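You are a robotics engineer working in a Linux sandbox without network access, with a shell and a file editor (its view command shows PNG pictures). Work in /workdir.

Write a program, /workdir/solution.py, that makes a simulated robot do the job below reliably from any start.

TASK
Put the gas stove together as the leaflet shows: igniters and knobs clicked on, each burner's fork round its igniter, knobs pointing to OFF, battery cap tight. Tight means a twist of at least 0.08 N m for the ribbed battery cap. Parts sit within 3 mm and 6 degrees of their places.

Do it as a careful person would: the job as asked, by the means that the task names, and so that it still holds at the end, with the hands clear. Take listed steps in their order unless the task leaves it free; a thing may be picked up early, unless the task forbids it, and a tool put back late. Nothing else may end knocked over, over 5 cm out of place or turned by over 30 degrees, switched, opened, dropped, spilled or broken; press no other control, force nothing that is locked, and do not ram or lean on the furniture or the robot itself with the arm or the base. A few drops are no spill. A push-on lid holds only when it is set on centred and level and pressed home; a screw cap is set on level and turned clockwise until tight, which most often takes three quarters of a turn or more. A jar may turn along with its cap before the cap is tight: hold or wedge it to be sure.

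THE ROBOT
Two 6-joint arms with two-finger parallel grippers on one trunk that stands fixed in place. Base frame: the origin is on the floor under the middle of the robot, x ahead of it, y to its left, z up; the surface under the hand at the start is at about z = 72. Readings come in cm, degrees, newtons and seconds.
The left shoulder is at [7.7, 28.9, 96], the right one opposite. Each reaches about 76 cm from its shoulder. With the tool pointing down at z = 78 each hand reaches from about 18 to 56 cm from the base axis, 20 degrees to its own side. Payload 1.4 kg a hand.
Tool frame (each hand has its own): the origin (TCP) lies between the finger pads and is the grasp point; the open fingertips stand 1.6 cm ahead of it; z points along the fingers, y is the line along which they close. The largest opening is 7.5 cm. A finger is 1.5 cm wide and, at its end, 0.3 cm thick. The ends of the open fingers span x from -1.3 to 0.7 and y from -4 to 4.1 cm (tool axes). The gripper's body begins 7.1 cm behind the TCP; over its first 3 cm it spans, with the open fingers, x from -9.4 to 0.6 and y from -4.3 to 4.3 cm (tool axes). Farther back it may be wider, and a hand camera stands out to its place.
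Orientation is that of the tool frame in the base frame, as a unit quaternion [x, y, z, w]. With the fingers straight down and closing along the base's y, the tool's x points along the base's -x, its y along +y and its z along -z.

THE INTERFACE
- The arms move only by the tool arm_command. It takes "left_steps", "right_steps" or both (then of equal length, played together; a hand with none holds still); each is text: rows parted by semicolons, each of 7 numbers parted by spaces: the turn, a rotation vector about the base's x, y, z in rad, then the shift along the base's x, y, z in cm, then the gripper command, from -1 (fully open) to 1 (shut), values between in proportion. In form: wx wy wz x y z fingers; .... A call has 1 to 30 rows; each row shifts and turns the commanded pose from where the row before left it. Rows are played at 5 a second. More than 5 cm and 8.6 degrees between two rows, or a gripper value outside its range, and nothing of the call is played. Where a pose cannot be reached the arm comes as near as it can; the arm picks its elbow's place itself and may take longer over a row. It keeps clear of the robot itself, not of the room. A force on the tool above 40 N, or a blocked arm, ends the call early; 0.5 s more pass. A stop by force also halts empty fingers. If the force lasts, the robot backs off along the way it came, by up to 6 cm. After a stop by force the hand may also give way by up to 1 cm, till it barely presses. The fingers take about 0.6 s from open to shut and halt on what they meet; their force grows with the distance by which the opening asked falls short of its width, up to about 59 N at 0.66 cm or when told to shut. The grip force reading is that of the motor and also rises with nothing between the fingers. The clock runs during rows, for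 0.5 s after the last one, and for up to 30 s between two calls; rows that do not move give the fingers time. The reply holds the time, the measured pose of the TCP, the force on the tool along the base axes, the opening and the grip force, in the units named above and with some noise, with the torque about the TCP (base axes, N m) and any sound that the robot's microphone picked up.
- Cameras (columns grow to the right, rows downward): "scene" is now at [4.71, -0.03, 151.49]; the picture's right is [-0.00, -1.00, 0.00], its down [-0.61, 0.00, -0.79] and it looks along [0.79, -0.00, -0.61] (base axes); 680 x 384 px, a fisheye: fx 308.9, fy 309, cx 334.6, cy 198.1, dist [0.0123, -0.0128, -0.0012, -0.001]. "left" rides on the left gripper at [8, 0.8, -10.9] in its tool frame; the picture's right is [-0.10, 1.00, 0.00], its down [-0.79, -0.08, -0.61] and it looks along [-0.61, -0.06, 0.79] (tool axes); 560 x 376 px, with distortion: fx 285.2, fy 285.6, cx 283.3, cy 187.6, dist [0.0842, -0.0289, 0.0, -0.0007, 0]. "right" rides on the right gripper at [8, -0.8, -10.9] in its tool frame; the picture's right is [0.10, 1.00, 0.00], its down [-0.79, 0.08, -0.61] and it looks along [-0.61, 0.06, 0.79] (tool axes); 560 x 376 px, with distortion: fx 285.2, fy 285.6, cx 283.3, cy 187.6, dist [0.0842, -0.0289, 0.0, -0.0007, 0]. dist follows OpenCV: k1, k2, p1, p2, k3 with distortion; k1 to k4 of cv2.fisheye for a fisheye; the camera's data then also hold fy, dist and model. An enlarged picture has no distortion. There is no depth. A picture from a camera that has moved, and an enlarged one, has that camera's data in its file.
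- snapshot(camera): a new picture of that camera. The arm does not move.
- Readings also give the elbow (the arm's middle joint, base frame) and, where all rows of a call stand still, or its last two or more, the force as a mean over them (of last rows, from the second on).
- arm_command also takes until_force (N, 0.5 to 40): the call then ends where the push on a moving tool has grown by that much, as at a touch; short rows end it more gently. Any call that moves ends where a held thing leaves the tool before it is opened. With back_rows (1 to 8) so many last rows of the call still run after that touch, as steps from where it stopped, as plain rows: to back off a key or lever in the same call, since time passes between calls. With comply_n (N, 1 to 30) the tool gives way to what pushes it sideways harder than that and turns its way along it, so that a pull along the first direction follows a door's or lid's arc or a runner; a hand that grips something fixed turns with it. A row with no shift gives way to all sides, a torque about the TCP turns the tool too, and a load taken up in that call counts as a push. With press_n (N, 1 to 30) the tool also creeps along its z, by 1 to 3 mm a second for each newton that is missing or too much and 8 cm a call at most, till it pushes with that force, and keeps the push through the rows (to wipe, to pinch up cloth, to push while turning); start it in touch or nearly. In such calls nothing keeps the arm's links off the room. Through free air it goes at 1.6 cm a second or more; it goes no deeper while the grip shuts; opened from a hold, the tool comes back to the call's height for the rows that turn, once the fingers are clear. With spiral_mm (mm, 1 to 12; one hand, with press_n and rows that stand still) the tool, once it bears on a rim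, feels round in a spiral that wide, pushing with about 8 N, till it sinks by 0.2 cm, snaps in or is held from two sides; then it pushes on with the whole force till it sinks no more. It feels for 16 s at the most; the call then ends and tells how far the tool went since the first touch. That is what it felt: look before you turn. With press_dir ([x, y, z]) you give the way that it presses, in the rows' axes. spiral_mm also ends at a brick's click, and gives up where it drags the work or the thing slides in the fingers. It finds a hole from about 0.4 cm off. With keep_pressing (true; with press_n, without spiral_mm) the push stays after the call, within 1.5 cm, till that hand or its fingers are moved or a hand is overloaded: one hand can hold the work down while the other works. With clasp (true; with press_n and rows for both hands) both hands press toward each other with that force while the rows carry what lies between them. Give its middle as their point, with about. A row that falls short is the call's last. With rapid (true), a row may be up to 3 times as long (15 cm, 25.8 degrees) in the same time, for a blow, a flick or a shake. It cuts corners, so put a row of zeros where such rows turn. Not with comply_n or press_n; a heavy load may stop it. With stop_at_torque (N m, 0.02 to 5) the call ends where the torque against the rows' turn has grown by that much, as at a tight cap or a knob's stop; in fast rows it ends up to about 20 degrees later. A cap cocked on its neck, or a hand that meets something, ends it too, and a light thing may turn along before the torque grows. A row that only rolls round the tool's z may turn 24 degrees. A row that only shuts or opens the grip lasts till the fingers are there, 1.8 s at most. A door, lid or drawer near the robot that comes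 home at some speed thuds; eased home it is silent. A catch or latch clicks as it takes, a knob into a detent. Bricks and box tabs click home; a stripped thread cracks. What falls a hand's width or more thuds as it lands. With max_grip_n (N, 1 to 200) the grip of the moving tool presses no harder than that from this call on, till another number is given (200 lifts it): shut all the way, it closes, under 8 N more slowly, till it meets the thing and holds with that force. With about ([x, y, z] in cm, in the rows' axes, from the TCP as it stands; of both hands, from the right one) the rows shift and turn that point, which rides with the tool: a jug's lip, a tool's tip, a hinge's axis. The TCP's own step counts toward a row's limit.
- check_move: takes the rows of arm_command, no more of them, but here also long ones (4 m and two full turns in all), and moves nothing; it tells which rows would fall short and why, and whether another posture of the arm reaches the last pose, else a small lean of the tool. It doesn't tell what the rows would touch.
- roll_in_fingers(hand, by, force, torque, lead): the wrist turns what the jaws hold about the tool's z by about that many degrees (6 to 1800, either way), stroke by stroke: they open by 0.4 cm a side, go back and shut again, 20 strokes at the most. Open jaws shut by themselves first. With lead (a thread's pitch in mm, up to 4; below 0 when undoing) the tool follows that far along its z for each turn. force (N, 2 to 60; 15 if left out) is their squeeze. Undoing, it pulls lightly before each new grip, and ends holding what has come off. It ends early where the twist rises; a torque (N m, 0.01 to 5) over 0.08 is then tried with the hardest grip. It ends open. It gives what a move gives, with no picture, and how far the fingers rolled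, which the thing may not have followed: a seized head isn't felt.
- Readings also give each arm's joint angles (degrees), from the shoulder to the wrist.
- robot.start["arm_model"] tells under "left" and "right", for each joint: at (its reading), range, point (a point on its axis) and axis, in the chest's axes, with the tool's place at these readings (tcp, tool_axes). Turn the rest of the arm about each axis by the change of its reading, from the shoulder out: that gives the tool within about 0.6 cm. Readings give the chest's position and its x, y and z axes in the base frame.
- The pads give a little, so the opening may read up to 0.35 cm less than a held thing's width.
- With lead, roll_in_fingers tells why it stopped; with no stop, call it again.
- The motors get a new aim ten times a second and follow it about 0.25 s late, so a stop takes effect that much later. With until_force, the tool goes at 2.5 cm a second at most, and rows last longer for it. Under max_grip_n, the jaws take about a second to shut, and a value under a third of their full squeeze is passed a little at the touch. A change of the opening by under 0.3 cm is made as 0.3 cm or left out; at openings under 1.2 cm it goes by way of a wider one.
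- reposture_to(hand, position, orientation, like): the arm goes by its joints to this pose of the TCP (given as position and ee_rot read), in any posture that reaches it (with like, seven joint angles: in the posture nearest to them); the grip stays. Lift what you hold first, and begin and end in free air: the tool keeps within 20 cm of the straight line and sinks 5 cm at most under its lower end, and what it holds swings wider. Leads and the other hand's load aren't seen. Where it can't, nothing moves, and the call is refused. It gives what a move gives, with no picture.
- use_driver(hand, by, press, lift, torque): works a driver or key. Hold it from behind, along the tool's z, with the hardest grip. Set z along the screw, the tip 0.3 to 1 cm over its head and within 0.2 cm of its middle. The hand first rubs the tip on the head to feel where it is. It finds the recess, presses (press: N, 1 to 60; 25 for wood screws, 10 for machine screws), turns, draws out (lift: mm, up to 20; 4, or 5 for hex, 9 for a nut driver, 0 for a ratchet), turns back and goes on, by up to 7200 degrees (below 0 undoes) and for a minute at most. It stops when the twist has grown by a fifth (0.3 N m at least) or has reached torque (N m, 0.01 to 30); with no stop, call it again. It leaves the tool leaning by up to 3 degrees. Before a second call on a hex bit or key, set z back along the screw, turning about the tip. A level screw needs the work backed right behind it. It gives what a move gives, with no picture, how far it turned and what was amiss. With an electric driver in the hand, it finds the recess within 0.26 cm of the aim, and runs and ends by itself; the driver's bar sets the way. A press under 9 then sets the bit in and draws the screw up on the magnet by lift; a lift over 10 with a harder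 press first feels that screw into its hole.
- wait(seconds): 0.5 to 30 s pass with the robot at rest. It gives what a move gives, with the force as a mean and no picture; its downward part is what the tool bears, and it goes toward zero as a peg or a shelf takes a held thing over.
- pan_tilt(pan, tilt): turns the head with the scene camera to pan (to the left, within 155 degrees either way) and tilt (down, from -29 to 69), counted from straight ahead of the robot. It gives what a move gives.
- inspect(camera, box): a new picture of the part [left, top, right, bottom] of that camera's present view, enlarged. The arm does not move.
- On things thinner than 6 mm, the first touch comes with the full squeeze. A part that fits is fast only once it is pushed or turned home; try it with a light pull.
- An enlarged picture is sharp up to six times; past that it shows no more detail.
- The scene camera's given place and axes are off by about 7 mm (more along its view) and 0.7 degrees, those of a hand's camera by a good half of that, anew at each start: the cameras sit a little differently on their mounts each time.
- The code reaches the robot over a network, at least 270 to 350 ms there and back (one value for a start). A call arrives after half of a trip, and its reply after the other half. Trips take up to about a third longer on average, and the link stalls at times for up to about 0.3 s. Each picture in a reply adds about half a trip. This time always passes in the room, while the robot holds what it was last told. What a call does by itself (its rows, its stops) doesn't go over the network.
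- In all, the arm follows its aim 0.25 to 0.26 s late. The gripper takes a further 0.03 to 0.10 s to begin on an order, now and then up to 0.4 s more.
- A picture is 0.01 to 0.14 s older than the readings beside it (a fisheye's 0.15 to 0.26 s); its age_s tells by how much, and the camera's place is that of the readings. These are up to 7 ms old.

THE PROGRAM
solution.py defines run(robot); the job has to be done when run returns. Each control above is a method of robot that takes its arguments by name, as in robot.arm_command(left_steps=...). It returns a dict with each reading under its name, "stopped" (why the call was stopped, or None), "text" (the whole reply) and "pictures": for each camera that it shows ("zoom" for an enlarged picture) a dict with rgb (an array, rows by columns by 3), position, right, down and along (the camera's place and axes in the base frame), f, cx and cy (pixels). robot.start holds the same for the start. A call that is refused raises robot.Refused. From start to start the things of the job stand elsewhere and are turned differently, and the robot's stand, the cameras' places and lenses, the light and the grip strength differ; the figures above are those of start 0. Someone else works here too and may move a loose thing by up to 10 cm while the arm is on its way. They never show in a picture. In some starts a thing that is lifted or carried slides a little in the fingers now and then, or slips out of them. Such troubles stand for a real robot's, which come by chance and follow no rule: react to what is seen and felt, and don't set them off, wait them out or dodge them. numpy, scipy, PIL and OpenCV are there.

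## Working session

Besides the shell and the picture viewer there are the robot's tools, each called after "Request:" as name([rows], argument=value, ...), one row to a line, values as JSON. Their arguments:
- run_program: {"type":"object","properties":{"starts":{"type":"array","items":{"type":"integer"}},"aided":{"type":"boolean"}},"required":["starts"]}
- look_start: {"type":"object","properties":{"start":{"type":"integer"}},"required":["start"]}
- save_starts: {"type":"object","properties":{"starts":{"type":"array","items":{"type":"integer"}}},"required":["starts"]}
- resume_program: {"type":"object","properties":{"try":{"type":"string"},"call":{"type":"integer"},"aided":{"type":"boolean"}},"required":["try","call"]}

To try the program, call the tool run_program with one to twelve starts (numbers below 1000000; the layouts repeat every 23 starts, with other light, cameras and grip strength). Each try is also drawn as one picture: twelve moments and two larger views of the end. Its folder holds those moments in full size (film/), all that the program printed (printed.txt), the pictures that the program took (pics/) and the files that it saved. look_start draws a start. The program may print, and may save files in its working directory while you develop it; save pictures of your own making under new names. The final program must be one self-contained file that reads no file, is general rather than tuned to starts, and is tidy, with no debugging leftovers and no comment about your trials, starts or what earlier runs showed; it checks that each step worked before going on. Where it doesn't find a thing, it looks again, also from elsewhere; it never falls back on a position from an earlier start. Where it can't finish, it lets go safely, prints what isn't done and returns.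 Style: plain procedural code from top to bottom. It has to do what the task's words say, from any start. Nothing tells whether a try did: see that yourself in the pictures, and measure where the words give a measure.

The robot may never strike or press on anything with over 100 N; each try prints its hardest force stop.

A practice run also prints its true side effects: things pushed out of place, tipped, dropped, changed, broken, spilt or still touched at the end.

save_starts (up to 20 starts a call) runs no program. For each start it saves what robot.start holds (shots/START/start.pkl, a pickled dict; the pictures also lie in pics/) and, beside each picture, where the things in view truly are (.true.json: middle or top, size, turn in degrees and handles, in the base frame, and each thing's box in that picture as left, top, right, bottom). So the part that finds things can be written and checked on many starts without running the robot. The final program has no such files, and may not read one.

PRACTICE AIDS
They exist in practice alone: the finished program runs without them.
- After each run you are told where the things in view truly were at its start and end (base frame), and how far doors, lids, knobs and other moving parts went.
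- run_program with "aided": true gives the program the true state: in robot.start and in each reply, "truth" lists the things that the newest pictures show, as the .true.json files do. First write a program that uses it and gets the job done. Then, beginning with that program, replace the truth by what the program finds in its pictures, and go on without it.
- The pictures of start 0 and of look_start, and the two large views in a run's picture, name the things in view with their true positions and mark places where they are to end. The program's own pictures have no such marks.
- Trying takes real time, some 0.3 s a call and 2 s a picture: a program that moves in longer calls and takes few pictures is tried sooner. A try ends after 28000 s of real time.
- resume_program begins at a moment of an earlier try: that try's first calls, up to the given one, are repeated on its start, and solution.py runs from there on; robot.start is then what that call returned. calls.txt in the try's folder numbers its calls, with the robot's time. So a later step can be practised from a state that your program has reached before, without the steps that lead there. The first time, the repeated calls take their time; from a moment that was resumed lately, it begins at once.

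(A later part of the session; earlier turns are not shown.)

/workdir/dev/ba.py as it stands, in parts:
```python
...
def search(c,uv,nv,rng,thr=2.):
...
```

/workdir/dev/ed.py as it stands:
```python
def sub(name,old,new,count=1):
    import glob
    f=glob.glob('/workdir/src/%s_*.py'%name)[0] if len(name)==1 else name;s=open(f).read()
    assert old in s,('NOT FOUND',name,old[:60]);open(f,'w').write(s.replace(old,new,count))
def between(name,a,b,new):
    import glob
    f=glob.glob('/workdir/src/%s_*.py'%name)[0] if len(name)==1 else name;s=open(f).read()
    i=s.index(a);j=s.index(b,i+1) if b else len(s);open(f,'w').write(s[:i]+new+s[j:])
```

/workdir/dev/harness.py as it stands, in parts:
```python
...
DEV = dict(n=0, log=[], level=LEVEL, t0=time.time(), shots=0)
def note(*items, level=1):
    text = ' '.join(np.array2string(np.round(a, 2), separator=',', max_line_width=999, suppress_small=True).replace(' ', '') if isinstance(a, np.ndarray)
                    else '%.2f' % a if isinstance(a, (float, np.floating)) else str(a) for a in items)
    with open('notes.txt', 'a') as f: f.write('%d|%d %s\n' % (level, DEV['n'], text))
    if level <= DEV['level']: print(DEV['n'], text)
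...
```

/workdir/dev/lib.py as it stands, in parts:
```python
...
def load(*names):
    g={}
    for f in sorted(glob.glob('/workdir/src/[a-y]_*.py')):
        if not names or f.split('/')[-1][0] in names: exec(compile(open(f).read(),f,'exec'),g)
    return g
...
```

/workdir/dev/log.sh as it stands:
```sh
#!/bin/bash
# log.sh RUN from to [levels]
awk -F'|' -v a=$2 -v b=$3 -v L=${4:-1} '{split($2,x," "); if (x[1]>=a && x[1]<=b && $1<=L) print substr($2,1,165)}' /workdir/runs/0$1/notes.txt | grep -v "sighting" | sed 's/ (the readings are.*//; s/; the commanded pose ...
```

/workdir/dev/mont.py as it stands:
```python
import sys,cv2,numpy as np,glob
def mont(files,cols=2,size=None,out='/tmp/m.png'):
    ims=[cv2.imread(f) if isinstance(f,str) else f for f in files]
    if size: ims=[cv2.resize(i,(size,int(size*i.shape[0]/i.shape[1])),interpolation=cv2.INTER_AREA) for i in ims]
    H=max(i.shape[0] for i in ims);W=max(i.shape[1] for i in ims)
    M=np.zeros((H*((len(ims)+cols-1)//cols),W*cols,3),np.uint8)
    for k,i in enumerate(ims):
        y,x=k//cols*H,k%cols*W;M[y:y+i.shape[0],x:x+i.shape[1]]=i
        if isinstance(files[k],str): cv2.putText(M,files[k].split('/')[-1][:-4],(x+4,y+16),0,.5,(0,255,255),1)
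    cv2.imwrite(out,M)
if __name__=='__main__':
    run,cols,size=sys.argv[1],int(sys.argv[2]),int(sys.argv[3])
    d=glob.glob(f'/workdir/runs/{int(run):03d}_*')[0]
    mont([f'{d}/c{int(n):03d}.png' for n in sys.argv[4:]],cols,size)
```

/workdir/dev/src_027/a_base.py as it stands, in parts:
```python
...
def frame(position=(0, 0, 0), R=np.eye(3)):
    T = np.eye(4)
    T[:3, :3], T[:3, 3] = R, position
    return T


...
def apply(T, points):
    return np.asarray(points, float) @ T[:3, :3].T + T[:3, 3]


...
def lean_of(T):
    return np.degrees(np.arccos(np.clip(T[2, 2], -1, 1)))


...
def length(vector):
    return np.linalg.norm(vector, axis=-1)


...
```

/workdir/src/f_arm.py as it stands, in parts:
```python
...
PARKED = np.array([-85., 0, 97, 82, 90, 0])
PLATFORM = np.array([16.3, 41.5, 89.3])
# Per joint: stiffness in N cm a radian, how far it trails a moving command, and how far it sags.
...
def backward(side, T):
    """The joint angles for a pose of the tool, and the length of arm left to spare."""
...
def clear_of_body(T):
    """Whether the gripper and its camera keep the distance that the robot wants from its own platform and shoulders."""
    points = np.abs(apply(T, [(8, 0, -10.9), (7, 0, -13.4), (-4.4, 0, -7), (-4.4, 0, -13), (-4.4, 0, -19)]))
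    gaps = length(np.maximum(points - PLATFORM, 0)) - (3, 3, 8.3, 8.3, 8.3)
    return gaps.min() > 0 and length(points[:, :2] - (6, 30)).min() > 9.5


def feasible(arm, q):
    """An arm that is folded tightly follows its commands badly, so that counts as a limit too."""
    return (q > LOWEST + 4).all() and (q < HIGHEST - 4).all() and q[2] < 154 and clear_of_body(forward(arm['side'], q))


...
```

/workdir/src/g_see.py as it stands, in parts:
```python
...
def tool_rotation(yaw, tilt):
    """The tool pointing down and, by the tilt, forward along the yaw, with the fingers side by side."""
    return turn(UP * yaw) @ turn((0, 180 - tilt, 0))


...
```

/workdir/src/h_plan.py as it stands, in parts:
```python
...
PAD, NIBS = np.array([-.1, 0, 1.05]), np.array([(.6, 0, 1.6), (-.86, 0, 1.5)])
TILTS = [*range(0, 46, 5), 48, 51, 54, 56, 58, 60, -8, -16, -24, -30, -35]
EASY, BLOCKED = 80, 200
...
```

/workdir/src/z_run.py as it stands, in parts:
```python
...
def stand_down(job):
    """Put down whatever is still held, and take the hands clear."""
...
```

Request:
run_program(starts=[10], aided=true)

```text
start 10: the program ran to its end; ended at 147 s after 307 calls; force stops 0; side effects: none; picture: runs/031_start10/film.png
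truly, at the start (base frame, cm): cream gas stove middle [41.3, 38.2, 75.9], turned -94.0 degrees; brass mixer tube middle [20.7, 51.5, 74.6], turned -88.0 degrees; drip ring middle [24.4, 82.8, 72.9], turned -93.0 degrees; large burner head middle [43.9, 70.5, 73.4], turned -92.0 degrees; large flame ring middle [33.5, 66.8, 72.6], turned -88.0 degrees; large burner cap middle [24.3, 67.8, 72.7], turned -62.0 degrees; black pan support middle [46.4, 86.4, 74.4], turned -100.0 degrees; chrome knob bezel middle [21.2, 59.2, 72.4], turned -111.0 degrees; brass mixer tube middle [21.3, 31.5, 74.6], turned -88.0 degrees; drip ring middle [25.3, -8.4, 72.9], turned -99.0 degrees; small burner head middle [43.9, 9.8, 73.4], turned -80.0 degrees; small flame ring middle [29.5, 10.1, 72.6], turned -104.0 degrees; small burner cap middle [21.8, 13.6, 72.7], turned -108.0 degrees; black pan support middle [46.2, -3.8, 74.4], turned -96.0 degrees; chrome knob bezel middle [20.3, 24.0, 72.4], turned -83.0 degrees; green igniter battery middle [21.0, 41.5, 75.1], turned -88.0 degrees
truly, at the end (base frame, cm): cream gas stove middle [41.3, 38.2, 75.9], turned -94.0 degrees; brass mixer tube middle [20.7, 51.5, 74.6], turned -88.0 degrees; drip ring middle [24.4, 82.8, 72.9], turned -93.0 degrees; large burner head middle [43.9, 70.5, 73.4], turned -92.0 degrees; large flame ring middle [33.5, 66.8, 72.6], turned -88.0 degrees; large burner cap middle [24.3, 67.8, 72.7], turned -62.0 degrees; black pan support middle [46.4, 86.4, 74.4], turned -100.0 degrees; chrome knob bezel middle [21.2, 59.2, 72.4], turned -111.0 degrees; brass mixer tube middle [21.3, 31.5, 74.6], turned -88.0 degrees; drip ring middle [25.3, -8.4, 72.9], turned -99.0 degrees; small burner head middle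 [43.9, 9.8, 73.4], turned -80.0 degrees; small flame ring middle [29.5, 10.1, 72.6], turned -104.0 degrees; small burner cap middle [21.8, 13.6, 72.7], turned -108.0 degrees; black pan support middle [46.2, -3.8, 74.4], turned -96.0 degrees; chrome knob bezel middle [20.3, 24.0, 72.4], turned -83.0 degrees; green igniter battery middle [21.0, 41.5, 75.1], turned -88.0 degrees
```

```bash
cd /workdir/dev; cat > t30.py <<'E'
from lib import *
import re
g=load();globals().update({k:v for k,v in g.items() if not k.startswith('__')})
out=pickle.load(open('../runs/031_start10/out.pkl','rb'));D=[];last=None
for y,z,op,tilt,yaw,t in out:
    m=re.search(r'row (\d+): ([^;]*); short by ([\d.]+) cm and ([\d.]+)',t)
    if (y,z,tilt)!=last: print('\n%4.1f %4.1f %4d'%(y,z,tilt),end=': ');last=(y,z,tilt)
    if not m: print('   ok    ',end=' ');continue
    x=30-.5*(int(m[1])-1)+float(m[3]);T=frame((x,y,z),tool_rotation(yaw,tilt));q=backward(1,T)[0]
    k='B' if 'body' in m[2] else 'J' if 'joint' in m[2] else '?'
    print('%s%4.1f%s/%3d'%(k,x,'!' if m[1]=='1' else ' ',q[2]),end=' ');D.append((k,int(m[1]),T,op,q,m[2]))
pickle.dump(D,open('body.pkl','wb'));print();print({d[5] for d in D})
print(out[17][5])
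E
python t30.py
```

```text
24.0 73.6   10: B22.8 /157 B22.9 /157 B24.3 /154 B27.0 /148 B28.1 /145 B28.6 /144 B28.4 /144 B27.8 /146 B25.6 /151 B22.9 /157 
24.0 73.6    0: B22.8 /153 B22.5 /151 B22.9 /148 B25.1 /142 B26.2 /139 B26.5 /139 B26.3 /140 B25.8 /143 B24.3 /149 B22.5 /157 
24.0 73.6   -8: B22.8 /149 B22.3 /145 B21.4 /144 B23.0 /139 B23.7 /137 B23.9 /137 B23.8 /139 B23.6 /142 B22.6 /149 B22.2 /155 
24.0 73.6  -15: B22.8 /144 B22.0 /140 B20.6 /139 B18.8 /141 B17.2 /145 B16.7 /148 B17.1 /149 B18.6 /149 B20.5 /149 B21.9 /153 
24.0 73.6  -22: B22.8 /139 B21.8 /134 B20.1 /134 B18.1 /136 B16.5 /140    ok     B16.4 /145 B17.9 /145 B20.0 /146 B21.6 /150 
24.0 73.6  -30: B22.6 /134 B21.3 /128 B19.4 /128 B17.2 /131    ok        ok        ok     B17.1 /140 B19.4 /141 B21.3 /146 
31.5 76.5   10: B22.8 /158 B22.9 /158 B23.5 /156 B26.0 /151 B27.2 /148 B27.5 /147 B27.2 /148 B26.5 /149 B24.6 /154 B22.9 /158 
31.5 76.5    0: B22.8 /158 B22.5 /155 B21.7 /154 B20.1 /156 B19.8 /156 B20.6 /153 B20.5 /154 B20.0 /155 B21.6 /153 B22.5 /154 
31.5 76.5   -8: B22.8 /157 B22.3 /152 B21.1 /150 B19.5 /151 B18.1 /153 B18.4 /151 B18.4 /151 B19.4 /150 B21.0 /149 B22.2 /150 
31.5 76.5  -15: B22.8 /154 B22.1 /149 B20.8 /146 B18.9 /147 B17.6 /148 B16.3 /150 B17.6 /147 B18.9 /145 B20.6 /144 B22.0 /146 
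31.5 76.5  -22: B22.8 /152 B21.8 /145 B20.3 /142 B18.7 /141 B17.3 /143 B16.0 /145 B17.3 /142 B18.7 /139 B20.3 /139 B21.8 /142 
31.5 76.5  -30: B22.8 /148 B21.6 /141 B19.9 /137 B18.2 /136 B16.9 /137    ok     B16.9 /136 B18.2 /134 B19.9 /134 B21.6 /136 
36.5 76.5   10: B22.8 /156 B22.9 /155 B22.3 /156 B26.0 /148 B27.2 /146 B27.5 /145 B27.2 /146 B26.5 /147 B24.6 /151 B22.9 /155 
36.5 76.5    0: B22.8 /158 B22.5 /155 B21.7 /154 B20.1 /155 B18.7 /156 B19.3 /154 B19.8 /152 B20.0 /152 B21.6 /149 B22.5 /149 
36.5 76.5   -8: B22.8 /159 B22.3 /154 B21.1 /152 B19.5 /151 B18.1 /152 B16.9 /152 B18.0 /149 B19.4 /146 B21.0 /143 B22.2 /144 
36.5 76.5  -15: B22.8 /159 B22.1 /152 B20.8 /148 B18.9 /147 B17.6 /147 B16.3 /148 B17.6 /144 B18.9 /140 B20.6 /138 B22.0 /139 
36.5 76.5  -22: B22.8 /157 B21.8 /150 B20.3 /145 B18.7 /143 B17.3 /142 B16.0 /143 B17.3 /138 B18.7 /134 B20.3 /133 B21.8 /134 
36.5 76.5  -30: B22.8 /155 B21.6 /146 B19.9 /141 B18.2 /138 B16.9 /137    ok     B16.9 /132 B18.2 /129 B19.9 /126 B21.6 /128 
 8.0 73.6   10: B22.8 /133 B22.9 /133 B24.3 /131 B27.0 /126 B28.3 /124 B28.6 /123 B28.5 /123 B27.8 /125 B25.6 /129 J24.2 /131 
 8.0 73.6    0: B22.8 /124 B22.5 /123 B22.9 /122 B25.0 /119 B26.1 /118 B26.5 /119 B26.2 /122 B25.8 /125 B24.3 /132 B22.5 /139 
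 8.0 73.6   -8: B22.8 /116 B22.3 /114 B21.4 /115 B23.0 /114 B23.7 /115 B24.0 /117 B23.8 /122 B23.6 /127 B22.6 /136 B22.2 /143 
 8.0 73.6  -15: B22.8 /109 B22.0 /107 B20.6 /108 B18.8 /114 B17.2 /121 B16.5 /127 B17.1 /131 B18.6 /134 B20.5 /140 B21.9 /146 
 8.0 73.6  -22: B22.8 /102 B21.8 / 99 B20.1 /101 B18.1 /108 B16.5 /116    ok     B16.4 /129 B18.0 /133 B20.0 /140 B21.6 /147 
 8.0 73.6  -30: B22.6 / 93 B21.3 / 90 B19.4 / 93 B17.2 /101    ok        ok        ok     B17.1 /131 B19.4 /139 B21.3 /148 
30.0 84.0   10: B21.3 /152 B21.3 /152 B20.7 /153 B19.7 /155 B22.8 /149 B24.9 /145 B24.6 /146 B21.8 /151 B20.7 /153 B21.3 /152 
30.0 84.0    0: B21.2 /152 B21.1 /149 B20.5 /148 B19.3 /149 B21.5 /144 B22.8 /141 B22.7 /142 B21.0 /146 B20.5 /148 B21.1 /149 
30.0 84.0   -8: B21.5 /150 B21.0 /147 B20.3 /145 B19.3 /144 B20.1 /141 B21.1 /139 B21.0 /139 B19.8 /143 B20.3 /145 B21.0 /147 
30.0 84.0  -15: B21.8 /148 B20.9 /144 B20.3 /141 B19.4 /140 B19.0 /139 B19.7 /137 B19.5 /138 B19.4 /140 B20.3 /141 B20.9 /144 
30.0 84.0  -22: B22.7 /145 B20.9 /141 B20.3 /137 B19.6 /135 B18.7 /135 B18.2 /136 B18.7 /135 B19.6 /135 B20.4 /137 B20.9 /141 
30.0 84.0  -30: B22.8 /142 B20.8 /138 B20.4 /132 B19.7 /129 B18.8 /130 B17.9 /131 B18.8 /130 B19.7 /129 B20.4 /132 B20.8 /138 
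{"the arm would meet the robot's body", 'joint 6 at its end (1 is at the shoulder)'}
left hand would fall short: row 10, 11, 12, 13, 14, 15, 16, 17, 18, 19, 20, 21, 22, 23, 24, 25, 26, 27, 28, 29, 30 (row 10: the arm would meet the robot's body; short by 0.3 cm and 0.0 degrees; no clear posture reaches the last pose from here)
```

```bash
cd /workdir/dev; python - <<'E'
from ed import *
sub('f','PLATFORM = np.array([16.3, 41.5, 89.3])','PLATFORM = np.array([16.3, 41.5, 83.5])')
between('f','    points = np.abs(apply(T, [(8, 0, -10.9), (7, 0','def feasible','''    corners = [(x, y, z) for x in (-9.4, -4.4, .6) for y in (-6.5, 6.5) for z in (-4.6, -7.3, -10)]
    points = np.abs(apply(T, [(8, 0, -10.9), *corners]))
    gaps = length(np.maximum(points - PLATFORM, 0))
    return gaps[0] > 3.2 and gaps.min() > .7 and length(points[:, :2] - (6, 30)).min() > 9.6


''')
sub('h','-8, -16, -24, -30, -35]','-6, -12, -17, -23, -30]')
from lib import *
g=load();globals().update({k:v for k,v in g.items() if not k.startswith('__')})
D=pickle.load(open('body.pkl','rb'));last=None
for k,row,T,op,q,_ in D:
    key=(T[1,3],T[2,3],round(180-lean_of(T)))
    if key!=last: print('\n',key,end=' ');last=key
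    x=34
    while x>10 and clear_of_body(frame((x,*T[1:3,3]),T[:3,:3])): x-=.1
    print('%5.1f'%(x-T[0,3]),end=' ')
E
python dry.py 10
```

```text
 (np.float64(24.0), np.float64(73.6), 10)   0.7   1.0   1.4   0.9   0.8   0.6   0.5   0.1   0.1   1.0 
 (np.float64(24.0), np.float64(73.6), 0)   0.7   0.8   1.5   1.1   0.8   0.8   0.7   0.4   0.1   0.8 
 (np.float64(24.0), np.float64(73.6), 8)   0.7   0.7   1.5   1.3   1.2   1.2   1.1   0.7   0.3   0.8 
 (np.float64(24.0), np.float64(73.6), 15)   0.7   0.8   0.9   3.4   5.5   6.2   5.6   3.6   1.0   0.9 
 (np.float64(24.0), np.float64(73.6), 22)   0.7   0.9   1.1   1.1   1.0   1.1   1.3   1.2   1.1 
 (np.float64(24.0), np.float64(73.6), 30)   0.9   1.1   1.4   1.5   1.6   1.4   1.1 
 (np.float64(31.5), np.float64(76.5), 10)   0.7   0.8   1.2   0.9   0.7   0.7   0.7   0.4   0.1   0.8 
 (np.float64(31.5), np.float64(76.5), 0)   0.7   0.8   0.6   0.6   2.8   2.8   2.8   2.1   0.7   0.8 
 (np.float64(31.5), np.float64(76.5), 8)   0.7   0.7   0.8   0.7   3.1   3.4   3.3   1.5   0.9   0.8 
 (np.float64(31.5), np.float64(76.5), 15)   0.7   0.7   0.7   0.8   2.3   4.0   2.7   0.9   0.9   0.8 
 (np.float64(31.5), np.float64(76.5), 22)   0.7   0.9   0.9   0.5   1.2   2.8   1.4   0.5   0.9   0.9 
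 (np.float64(31.5), np.float64(76.5), 30)   0.7   0.8   0.9   0.5  -0.0  -0.0   0.5   0.9   0.8 
 (np.float64(36.5), np.float64(76.5), 10)   0.7   0.8   0.8   0.9   0.7   0.7   0.7   0.4   0.1   0.8 
 (np.float64(36.5), np.float64(76.5), 0)   0.7   0.8   0.6   0.6   0.5   1.7   2.4   2.1   0.7   0.8 
 (np.float64(36.5), np.float64(76.5), 8)   0.7   0.7   0.8   0.7   0.5   2.5   2.4   1.1   0.9   0.8 
 (np.float64(36.5), np.float64(76.5), 15)   0.7   0.7   0.7   0.8   0.4   1.6   1.1  -0.0   0.9   0.8 
 (np.float64(36.5), np.float64(76.5), 22)   0.7   0.9   0.9   0.5   0.2   0.3  -0.4  -1.6   0.9   0.9 
 (np.float64(36.5), np.float64(76.5), 30)   0.7   0.8   0.9   0.5  -0.0  -2.1  -3.3   0.6   0.8 
 (np.float64(8.0), np.float64(73.6), 10)   0.7   1.0   1.4   0.9   0.6   0.6   0.4   0.1   0.1  -0.3 
 (np.float64(8.0), np.float64(73.6), 0)   0.7   0.8   1.5   1.2   0.9   0.8   0.8   0.4   0.1   0.8 
 (np.float64(8.0), np.float64(73.6), 8)   0.7   0.7   1.5   1.3   1.2   1.1   1.1   0.7   0.3   0.8 
 (np.float64(8.0), np.float64(73.6), 15)   0.7   0.8   0.9   3.4   5.5   6.4   5.6   3.6   1.0   0.9 
 (np.float64(8.0), np.float64(73.6), 22)   0.7   0.9   1.1   1.1   1.0   1.1   1.2   1.2   1.1 
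 (np.float64(8.0), np.float64(73.6), 30)   0.9   1.1   1.4   1.5   1.6   1.4   1.1 
 (np.float64(30.0), np.float64(84.0), 10)   0.6   1.2   1.0   3.0   1.8   0.4  -0.0   0.9   1.0   1.2 
 (np.float64(30.0), np.float64(84.0), 0)   0.8   0.6  -0.3   2.3   1.6   0.8   0.4   0.6  -0.3   0.6 
 (np.float64(30.0), np.float64(84.0), 8)   0.5   0.4  -0.8   1.2   1.5   0.9   0.6   0.7  -0.8   0.4 
 (np.float64(30.0), np.float64(84.0), 15)   0.2   0.1  -1.4   0.1   1.2   0.8   0.7   0.1  -1.4   0.1 
 (np.float64(30.0), np.float64(84.0), 22)  -0.7  -0.2  -2.0  -1.3  -0.0   0.7  -0.0  -1.3  -2.1  -0.2 
 (np.float64(30.0), np.float64(84.0), 30)   0.7  -0.6  -2.8  -2.9  -1.8  -0.9  -1.8  -2.9  -2.8  -0.6 10 6 stove 42,39 0:l0/1 1:l6/10 2:l0/0 3:l12/15 4:l52/38 5:r52/40 6:l20/31 7:l0/13 8:l0/0 9:l0/0 10:l0/0 11:l12/12 12:l0/0 13:l23/248 14:l0/4 15:l35/67@-16,-10,6>l0/6 16:l20/29 17:l35/57 18:l48/67 19:l10/23
```

```bash
cd /workdir; cat >> dev/harness.py <<'E'
_fit = fit_part
def fit_part(job, kind, side):
    if not _fit(job, kind, side):
        note('== FAILED', kind, side, level=0); stand_down(job)
        if DEV['n'] > 1700: return False
    return True
E
python dev/build.py --level 0; cp -r src dev/src_032
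```

```text
built 1777 lines
```

Request:
run_program(starts=[10,2,6,8], aided=true)

```text
start 10: the program ran to its end; ended at 3447 s after 1702 calls; force stops 1, the hardest at 40 N; side effects: none; picture: runs/032_start10/film.png
truly, at the start (base frame, cm): cream gas stove middle [41.3, 38.2, 75.9], turned -94.0 degrees; brass mixer tube middle [20.7, 51.5, 74.6], turned -88.0 degrees; drip ring middle [24.4, 82.8, 72.9], turned -93.0 degrees; large burner head middle [43.9, 70.5, 73.4], turned -92.0 degrees; large flame ring middle [33.5, 66.8, 72.6], turned -88.0 degrees; large burner cap middle [24.3, 67.8, 72.7], turned -62.0 degrees; black pan support middle [46.4, 86.4, 74.4], turned -100.0 degrees; chrome knob bezel middle [21.2, 59.2, 72.4], turned -111.0 degrees; brass mixer tube middle [21.3, 31.5, 74.6], turned -88.0 degrees; drip ring middle [25.3, -8.4, 72.9], turned -99.0 degrees; small burner head middle [43.9, 9.8, 73.4], turned -80.0 degrees; small flame ring middle [29.5, 10.1, 72.6], turned -104.0 degrees; small burner cap middle [21.8, 13.6, 72.7], turned -108.0 degrees; black pan support middle [46.2, -3.8, 74.4], turned -96.0 degrees; chrome knob bezel middle [20.3, 24.0, 72.4], turned -83.0 degrees; green igniter battery middle [21.0, 41.5, 75.1], turned -88.0 degrees
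truly, at the end (base frame, cm): cream gas stove middle [41.3, 38.2, 75.9], turned -94.0 degrees; brass mixer tube middle [20.7, 51.5, 74.6], turned -88.0 degrees; drip ring middle [45.5, 49.2, 78.0], turned 172.0 degrees; large burner head middle [44.0, 51.2, 78.2], turned 131.0 degrees; large flame ring middle [45.4, 50.0, 79.1], turned -84.0 degrees; large burner cap middle [45.7, 49.4, 80.0], turned -112.0 degrees; black pan support middle [45.5, 49.0, 80.6], turned -95.0 degrees; chrome knob bezel middle [33.8, 49.9, 78.6], turned -148.0 degrees; brass mixer tube middle [21.3, 31.5, 74.6], turned -88.0 degrees; drip ring middle [43.9, 29.1, 78.0], turned 169.0 degrees; small burner head middle [43.1, 29.2, 78.6], turned -95.0 degrees; small flame ring middle [43.7, 29.2, 80.2], turned -67.0 degrees; small burner cap middle [43.8, 29.2, 81.0], turned -107.0 degrees; black pan support middle [44.0, 29.1, 80.6], turned -4.0 degrees; chrome knob bezel middle [20.3, 24.0, 72.4], turned -83.0 degrees; green igniter battery middle [21.0, 41.5, 75.1], turned -88.0 degrees
e flame ring is to be seen
Setback: no large flame ring is to be seen
1016 SETBACK no large flame ring is to be seen
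Setback: no large flame ring is to be seen
1037 SETBACK no large flame ring is to be seen
1037 == FAILED large flame ring -1
1038 ==  9 small flame ring 1 t 3005
1067 ==  10 large burner cap -1 t 3064
1089 ==  11 small burner cap 1 t 3118
Setback: the small burner cap does not sit right
1119 SETBACK the small burner cap does not sit right
Setback: the small burner cap has slid in the fingers
1129 SETBACK the small burner cap has slid in the fingers
Setback: stopped in row 4 (left hand): the force on the tool passed its limit at 40 N (the readings are from after the stop); the commanded pose is now the measured one
1143 SETBACK stopped in row 4 (left hand): the force on the tool passed its limit at 40 N (the readings are from after the stop); the commanded pose is now the measured one
Setback: stopped in row 6 (left hand): the held thing left the tool; the commanded pose is now the measured one
1158 SETBACK stopped in row 6 (left hand): the held thing left the tool; the commanded pose is now the measured one
Setback: the small burner cap does not sit right
1200 SETBACK the small burner cap does not sit right
1225 ==  12 bezel -1 t 3416
1251 ==  13 bezel 1 t 3476
Setback: no bezel is to be seen
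1272 SETBACK no bezel is to be seen
Setback: no bezel is to be seen
1293 SETBACK no bezel is to be seen
Setback: no bezel is to be seen
1314 SETBACK no bezel is to be seen
1314 == FAILED bezel 1
1315 ==  14 battery 0 t 3697
Setback: no battery is to be seen
1335 SETBACK no battery is to be seen
Setback: no battery is to be seen
1356 SETBACK no battery is to be seen
Setback: no battery is to be seen
1377 SETBACK no battery is to be seen
1377 == FAILED battery 0
1378 ==  15 knob -1 t 3901
1391 ==  fetched t 3933
1417 ==  16 knob 1 t 4019
1453 ==  fetched t 4136
1480 ==  17 battery cap 0 t 4213
Setback: the battery cap has slid in the fingers
1495 SETBACK the battery cap has slid in the fingers
Setback: the battery cap has slid in the fingers
1517 SETBACK the battery cap has slid in the fingers
1656 ==  18 pan support -1 t 4898
1676 ==  19 pan support 1 t 4949
1701 ==  end t 5012
Not done: the bezel on the left
Not done: the bezel on the right
Not done: the battery in the middle
Not done: the knob on the left
Not done: the knob on the right
Not done: the battery cap in the middle
Not done: the pan support on the left
Not done: the pan support on the right

start 2: the program ran to its end; ended at 1529 s after 788 calls; force stops 0; side effects: none; picture: runs/032_start2/film.png
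truly, at the start (base frame, cm): cream gas stove middle [56.4, 20.7, 75.9], turned -85.0 degrees; brass mixer tube middle [35.9, 30.2, 74.6], turned -96.0 degrees; drip ring middle [37.8, 66.5, 72.9], turned -108.0 degrees; large burner head middle [54.3, 49.0, 73.4], turned -90.0 degrees; large flame ring middle [43.1, 52.5, 72.6], turned -105.0 degrees; large burner cap middle [34.3, 51.6, 72.7], turned -83.0 degrees; black pan support middle [63.5, 66.0, 74.4], turned -53.0 degrees; chrome knob bezel middle [31.4, 42.4, 72.4], turned -98.0 degrees; brass mixer tube middle [33.9, 10.3, 74.6], turned -96.0 degrees; drip ring middle [36.8, -27.1, 72.9], turned -92.0 degrees; small burner head middle [55.5, -10.5, 73.4], turned -82.0 degrees; small flame ring middle [46.5, -12.3, 72.6], turned -78.0 degrees; small burner cap middle [32.1, -11.7, 72.7], turned -77.0 degrees; black pan support middle [55.1, -26.2, 74.4], turned -87.0 degrees; chrome knob bezel middle [35.4, -0.9, 72.4], turned -91.0 degrees; green igniter battery middle [34.9, 20.2, 75.1], turned -96.0 degrees
truly, at the end (base frame, cm): cream gas stove middle [56.4, 20.7, 75.9], turned -85.0 degrees; drip ring middle [58.7, 32.1, 78.0], turned -158.0 degrees; large burner cap middle [58.5, 32.2, 81.0], turned -119.0 degrees; black pan support middle [58.8, 32.1, 80.6], turned -85.0 degrees; chrome knob bezel middle [47.0, 31.0, 78.6], turned -129.0 degrees; drip ring middle [60.6, 12.2, 78.0], turned -42.0 degrees; small burner head middle [59.9, 12.2, 78.6], turned -86.0 degrees; small flame ring middle [60.5, 12.3, 80.2], turned -60.0 degrees; small burner cap middle [60.5, 12.3, 81.0], turned -37.0 degrees; black pan support middle [60.6, 12.3, 80.6], turned -85.0 degrees; chrome knob bezel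 middle [48.9, 11.1, 78.6], turned -39.0 degrees; black stove knob middle [47.0, 31.0, 80.4], turned -85.0 degrees; white igniter middle [57.5, 12.0, 78.2], turned -87.0 degrees; black stove knob middle [48.1, 15.3, 79.5], turned 156.0 degrees; ribbed battery cap middle [48.0, 21.1, 79.5], turned 7.0 degrees
39 ==  0 igniter -1 t 179
60 ==  1 igniter 1 t 234
80 ==  2 mixer tube -1 t 284
101 ==  3 mixer tube 1 t 335
122 ==  4 drip ring -1 t 383
163 ==  5 drip ring 1 t 474
187 ==  6 large burner head -1 t 530
214 ==  7 small burner head 1 t 599
230 ==  fetched t 653
253 ==  8 large flame ring -1 t 720
281 ==  9 small flame ring 1 t 783
317 ==  10 large burner cap -1 t 855
337 ==  11 small burner cap 1 t 902
358 ==  12 bezel -1 t 956
385 ==  13 bezel 1 t 1034
418 ==  14 battery 0 t 1119
440 ==  15 knob -1 t 1180
457 ==  fetched t 1216
480 ==  16 knob 1 t 1282
Setback: the knob is not seen well
487 SETBACK the knob is not seen well
Setback: the knob is not seen well
499 SETBACK the knob is not seen well
519 ==  fetched t 1372
550 ==  fetched t 1556
578 ==  fetched t 1667
598 ASTRAY [0.04,-0.43,1.04,-0.83,-0.06,-6.07]
605 ==  fetched t 1766
607 == FAILED knob 1
608 ==  17 battery cap 0 t 1775
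622 ==  fetched t 1808
636 ==  fetched t 1844
728 ==  18 pan support -1 t 2289
741 ==  fetched t 2323
764 ==  19 pan support 1 t 2383
787 ==  end t 2441
Not done: the pan support on the right

start 6: the program ran to its end; ended at 1154 s after 599 calls; force stops 0; side effects: none; picture: runs/032_start6/film.png
truly, at the start (base frame, cm): cream gas stove middle [61.1, 4.7, 75.9], turned -95.0 degrees; brass mixer tube middle [34.7, 15.2, 74.6], turned -70.0 degrees; drip ring middle [40.6, 53.3, 72.9], turned -76.0 degrees; large burner head middle [57.7, 31.9, 73.4], turned -89.0 degrees; large flame ring middle [45.7, 33.1, 72.6], turned -92.0 degrees; large burner cap middle [36.8, 36.1, 72.7], turned -57.0 degrees; black pan support middle [62.2, 49.8, 74.4], turned -113.0 degrees; chrome knob bezel middle [34.2, 26.3, 72.4], turned -88.0 degrees; brass mixer tube middle [41.6, -3.6, 74.6], turned -70.0 degrees; drip ring middle [42.4, -43.2, 72.9], turned -83.0 degrees; small burner head middle [59.0, -22.4, 73.4], turned -101.0 degrees; small flame ring middle [51.0, -24.2, 72.6], turned -78.0 degrees; small burner cap middle [41.6, -27.0, 72.7], turned -125.0 degrees; black pan support middle [61.6, -37.4, 74.4], turned -90.0 degrees; chrome knob bezel middle [38.9, -18.9, 72.4], turned -99.0 degrees; green igniter battery middle [38.2, 5.8, 75.1], turned -70.0 degrees
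truly, at the end (base frame, cm): cream gas stove middle [61.1, 4.7, 75.9], turned -95.0 degrees; drip ring middle [65.5, 15.4, 78.0], turned -101.0 degrees; large burner head middle [64.6, 15.5, 78.6], turned -95.0 degrees; large flame ring middle [65.3, 15.5, 80.2], turned -111.0 degrees; large burner cap middle [65.2, 15.4, 81.0], turned -82.0 degrees; black pan support middle [65.4, 15.5, 80.6], turned 175.0 degrees; chrome knob bezel middle [53.6, 16.5, 78.6], turned -95.0 degrees; drip ring middle [63.9, -4.5, 78.0], turned -112.0 degrees; small burner head middle [63.0, -4.4, 78.6], turned -95.0 degrees; small flame ring middle [63.7, -4.6, 80.2], turned -62.0 degrees; small burner cap middle [63.6, -4.6, 81.0], turned -148.0 degrees; black pan support middle [63.8, -4.5, 80.6], turned -5.0 degrees; chrome knob bezel middle [52.0, -3.5, 78.6], turned -88.0 degrees; green igniter battery middle [52.9, 6.5, 77.7], turned -69.0 degrees; white igniter middle [61.7, 15.8, 78.2], turned -55.0 degrees; black stove knob middle [53.7, 16.5, 80.4], turned -95.0 degrees
38 ==  0 igniter -1 t 179
61 ==  1 igniter 1 t 240
82 ==  2 mixer tube -1 t 295
105 ==  3 mixer tube 1 t 352
134 ==  4 drip ring -1 t 417
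154 ==  5 drip ring 1 t 467
177 ==  6 large burner head -1 t 527
193 ==  fetched t 577
216 ==  7 small burner head 1 t 645
239 ==  8 large flame ring -1 t 703
263 ==  9 small flame ring 1 t 762
285 ==  10 large burner cap -1 t 810
315 ==  11 small burner cap 1 t 874
Setback: the small burner cap is not where it was
319 SETBACK the small burner cap is not where it was
353 ==  12 bezel -1 t 968
375 ==  13 bezel 1 t 1038
399 ==  14 battery 0 t 1102
423 ==  15 knob -1 t 1159
437 ==  fetched t 1207
458 ==  16 knob 1 t 1262
475 ==  fetched t 1313
500 ==  17 battery cap 0 t 1390
Setback: the battery cap is not in the fingers
508 SETBACK the battery cap is not in the fingers
Setback: the right arm does not get where it is sent
516 SETBACK the right arm does not get where it is sent
Setback: the fingers do not get round the battery cap
538 SETBACK the fingers do not get round the battery cap
Setback: the battery cap is out of reach
545 SETBACK the battery cap is out of reach
Setback: the battery cap is out of reach
545 SETBACK the battery cap is out of reach
Setback: the battery cap is out of reach
545 SETBACK the battery cap is out of reach
Setback: the battery cap is out of reach
545 SETBACK the battery cap is out of reach
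Setback: the battery cap is out of reach
545 SETBACK the battery cap is out of reach
Setback: the battery cap is out of reach
545 SETBACK the battery cap is out of reach
Setback: the battery cap is out of reach
545 SETBACK the battery cap is out of reach
Setback: the battery cap is out of reach
545 SETBACK the battery cap is out of reach
Setback: the battery cap is out of reach
545 SETBACK the battery cap is out of reach
Setback: the battery cap is out of reach
545 SETBACK the battery cap is out of reach
Setback: the battery cap is out of reach
545 SETBACK the battery cap is out of reach
545 == FAILED battery cap 0
546 ==  18 pan support -1 t 1525
572 ==  19 pan support 1 t 1602
598 ==  end t 1673
Not done: the pan support on the right

start 8: the program ran to its end; ended at 1323 s after 662 calls; force stops 0; side effects: none; picture: runs/032_start8/film.png
truly, at the start (base frame, cm): cream gas stove middle [58.6, 6.0, 75.9], turned -85.0 degrees; brass mixer tube middle [38.6, 17.3, 74.6], turned -100.0 degrees; drip ring middle [41.0, 50.3, 72.9], turned -82.0 degrees; large burner head middle [58.2, 35.0, 73.4], turned -79.0 degrees; large flame ring middle [47.2, 34.9, 72.6], turned -99.0 degrees; large burner cap middle [36.0, 34.8, 72.7], turned -116.0 degrees; black pan support middle [61.6, 50.6, 74.4], turned -80.0 degrees; chrome knob bezel middle [37.7, 25.0, 72.4], turned -88.0 degrees; brass mixer tube middle [35.2, -2.4, 74.6], turned -100.0 degrees; drip ring middle [39.6, -42.0, 72.9], turned -86.0 degrees; small burner head middle [56.5, -28.6, 73.4], turned -78.0 degrees; small flame ring middle [47.5, -28.6, 72.6], turned -81.0 degrees; small burner cap middle [39.3, -22.7, 72.7], turned -61.0 degrees; black pan support middle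 [60.6, -42.6, 74.4], turned -87.0 degrees; chrome knob bezel middle [35.8, -11.8, 72.4], turned -105.0 degrees; green igniter battery middle [36.9, 7.4, 75.1], turned -100.0 degrees
truly, at the end (base frame, cm): cream gas stove middle [58.6, 6.0, 75.9], turned -85.0 degrees; drip ring middle [61.2, 17.4, 78.0], turned -94.0 degrees; large burner head middle [60.2, 17.5, 78.6], turned -85.0 degrees; large flame ring middle [60.8, 17.5, 80.2], turned -118.0 degrees; large burner cap middle [60.8, 17.5, 81.0], turned -139.0 degrees; black pan support middle [61.0, 17.5, 80.6], turned -175.0 degrees; chrome knob bezel middle [49.3, 16.3, 78.6], turned -90.0 degrees; drip ring middle [63.1, -2.4, 78.0], turned -31.0 degrees; small burner head middle [62.1, -2.5, 78.6], turned -86.0 degrees; small flame ring middle [62.7, -2.4, 80.2], turned -56.0 degrees; small burner cap middle [62.7, -2.4, 81.0], turned -32.0 degrees; black pan support middle [62.9, -2.4, 80.6], turned 6.0 degrees; chrome knob bezel middle [51.2, -3.6, 78.6], turned -108.0 degrees; white igniter middle [57.3, 17.1, 78.2], turned -82.0 degrees; black stove knob middle [49.3, 16.4, 80.4], turned -85.0 degrees; white igniter middle [59.8, -2.7, 78.2], turned -119.0 degrees
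38 ==  0 igniter -1 t 178
63 ==  1 igniter 1 t 240
85 ==  2 mixer tube -1 t 299
111 ==  3 mixer tube 1 t 363
132 ==  4 drip ring -1 t 418
152 ==  5 drip ring 1 t 469
Setback: the drip ring has slid in the fingers
177 SETBACK the drip ring has slid in the fingers
208 ==  6 large burner head -1 t 608
233 ==  7 small burner head 1 t 671
254 ==  8 large flame ring -1 t 721
275 ==  9 small flame ring 1 t 774
298 ==  10 large burner cap -1 t 824
320 ==  11 small burner cap 1 t 878
344 ==  12 bezel -1 t 934
366 ==  13 bezel 1 t 1008
388 ==  14 battery 0 t 1077
413 ==  15 knob -1 t 1138
426 ==  fetched t 1172
454 ==  16 knob 1 t 1254
470 ==  fetched t 1308
493 ==  17 battery cap 0 t 1380
508 ==  fetched t 1424
616 ==  18 pan support -1 t 2030
639 ==  19 pan support 1 t 2090
661 ==  end t 2154
```

```bash
cd /workdir/dev; ./log.sh 32_start6 498 546 2; cat show.py calls.py
```

```text
499 stove 0.83 [-0.25,-0.03,0.05,0.19,0.12,0.1]
500 seated knob 0.75 [-0.42,0.73,-1.35,0.02,-0.02,0.]
500    truth TRUE-EST z 0.00 tilt 0
500 ==  17 battery cap 0 t 1390
500 plan battery cap True 91.53 right 58.00
502 thing battery cap 0.87 [-0.06,0.15,-0.,0.27,0.29,-0.03] -0.05
504 thing battery cap 0.88 [-0.08,0.21,0.,0.21,0.06,-0.09] -0.13
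505 settled 1 off 0.08 dz -1.51 turn [-0.35,1.11,-0.13]
506 down [0.38,-0.09,0.26,0.3,-0.08,0.63] [-0.3,-0.6,2.]
508 gripped 0.00 [0.17,-0.96,0.15,-0.9,0.08,-0.49] gap -1.01
508 SETBACK the battery cap is not in the fingers
515 plan battery cap True 107.58 right 58.00
516 SETBACK the right arm does not get where it is sent
523 plan battery cap True 107.58 right 58.00
525 thing battery cap 0.52 [-0.03,-0.04,-0.,0.07,-0.15,-0.27] -0.40
527 thing battery cap 0.38 [-0.03,0.03,-0.,-0.33,0.24,0.27] -0.13
528 thing battery cap 0.88 [-0.04,0.03,0.,2.2,-0.33,0.29] -0.11
537 settled 8 off 0.36 dz -6.89 turn [-0.22,15.53,1.34]
538 down [-0.23,-13.07,-1.49,0.28,0.11,2.67] [-11.6,0.1,10.6]
538 SETBACK the fingers do not get round the battery cap
545 SETBACK the battery cap is out of reach
545 SETBACK the battery cap is out of reach
545 SETBACK the battery cap is out of reach
545 SETBACK the battery cap is out of reach
545 SETBACK the battery cap is out of reach
545 SETBACK the battery cap is out of reach
545 SETBACK the battery cap is out of reach
545 SETBACK the battery cap is out of reach
545 SETBACK the battery cap is out of reach
545 SETBACK the battery cap is out of reach
545 SETBACK the battery cap is out of reach
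545 == FAILED battery cap 0
546 ==  18 pan support -1 t 1525
546 plan pan support False 58.07 left 40.00
"""show.py RUN[_startS] cols size  n[:mode] ...   mode: c crop round items, r raw, h hidden"""
from lib import *
g=load('a','b','c','d','e')
def rundir(run): return sorted(glob.glob('/workdir/runs/%03d_%s'%(int(run.split('_')[0]),run.split('_')[1] if '_' in run else '*')))[0]
def kept(f):
    p=pickle.load(open(f,'rb'));p['raw']=cv2.imdecode(p['image'],1);p['rgb']=cv2.GaussianBlur(p['raw'].astype('float32'),(0,0),.8);p['hidden']=cv2.imdecode(p['hidden'],0);return p
def draw(p,mode,size):
    items=[(g['SHAPES'][k],T) for k,T in p['items']];q=dict(p,rgb=p['raw'].astype('float32'))
    if 'h' in mode: q['rgb']=np.where(p['hidden'][...,None]>0,q['rgb']*.6+(90,0,0),q['rgb'])
    if 'c' in mode: return overlay(g,q,items[-1:],box=size)
    return overlay(g,q,[] if 'r' in mode else items,k=size/p['size'][0])
if __name__=='__main__':
    d=rundir(sys.argv[1]);ims=[]
    for a in sys.argv[4:]:
        n,mode=(a+':').split(':')[:2]
        for f in sorted(glob.glob(d+'/k%04d_*.pkl'%int(n))) if n.isdigit() else [f for f in sorted(glob.glob(d+'/k*.pkl')) if n in pickle.load(open(f,'rb'))['tag']]:
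            p=kept(f);im=draw(p,mode,int(sys.argv[3]));cv2.putText(im,f.split('/')[-1][1:5]+' '+p['tag'],(4,16),0,.5,(0,255,255),1);ims.append(im)
    mont(ims[:24],int(sys.argv[2]))
from show import *
def calls(run):
    out={};f=open(rundir(run)+'/calls.pkl','rb')
    while True:
        try:c=pickle.load(f);out[c[0]]=c
        except EOFError:return out
if __name__=='__main__':
    C=calls(sys.argv[1])
    for n in range(int(sys.argv[2]),int(sys.argv[3])+1):
        if n not in C: continue
        _,name,k,r=C[n];h='left' if 'left_steps' in k else 'right' if 'right_steps' in k else k.get('hand')
        if h:
            rows=np.array([[float(v) for v in x.split()] for x in k[h+'_steps'].split(';')]) if name=='arm_command' else np.zeros((1,7))
            print(n,h[0],len(rows),'sum',rows[:,3:6].sum(0).round(2),'p',r[h+'_position'],'q',np.delete(r[h+'_joint angles'],2),'F',r[h+'_wrist_force'],'T',r[h+'_wrist_torque'],r[h+'_width'],r[h+'_grasp_force'],' '.join(l for l in r['text'].split('\n') if not l.startswith(('clock','left','right','chest','head'))))
```

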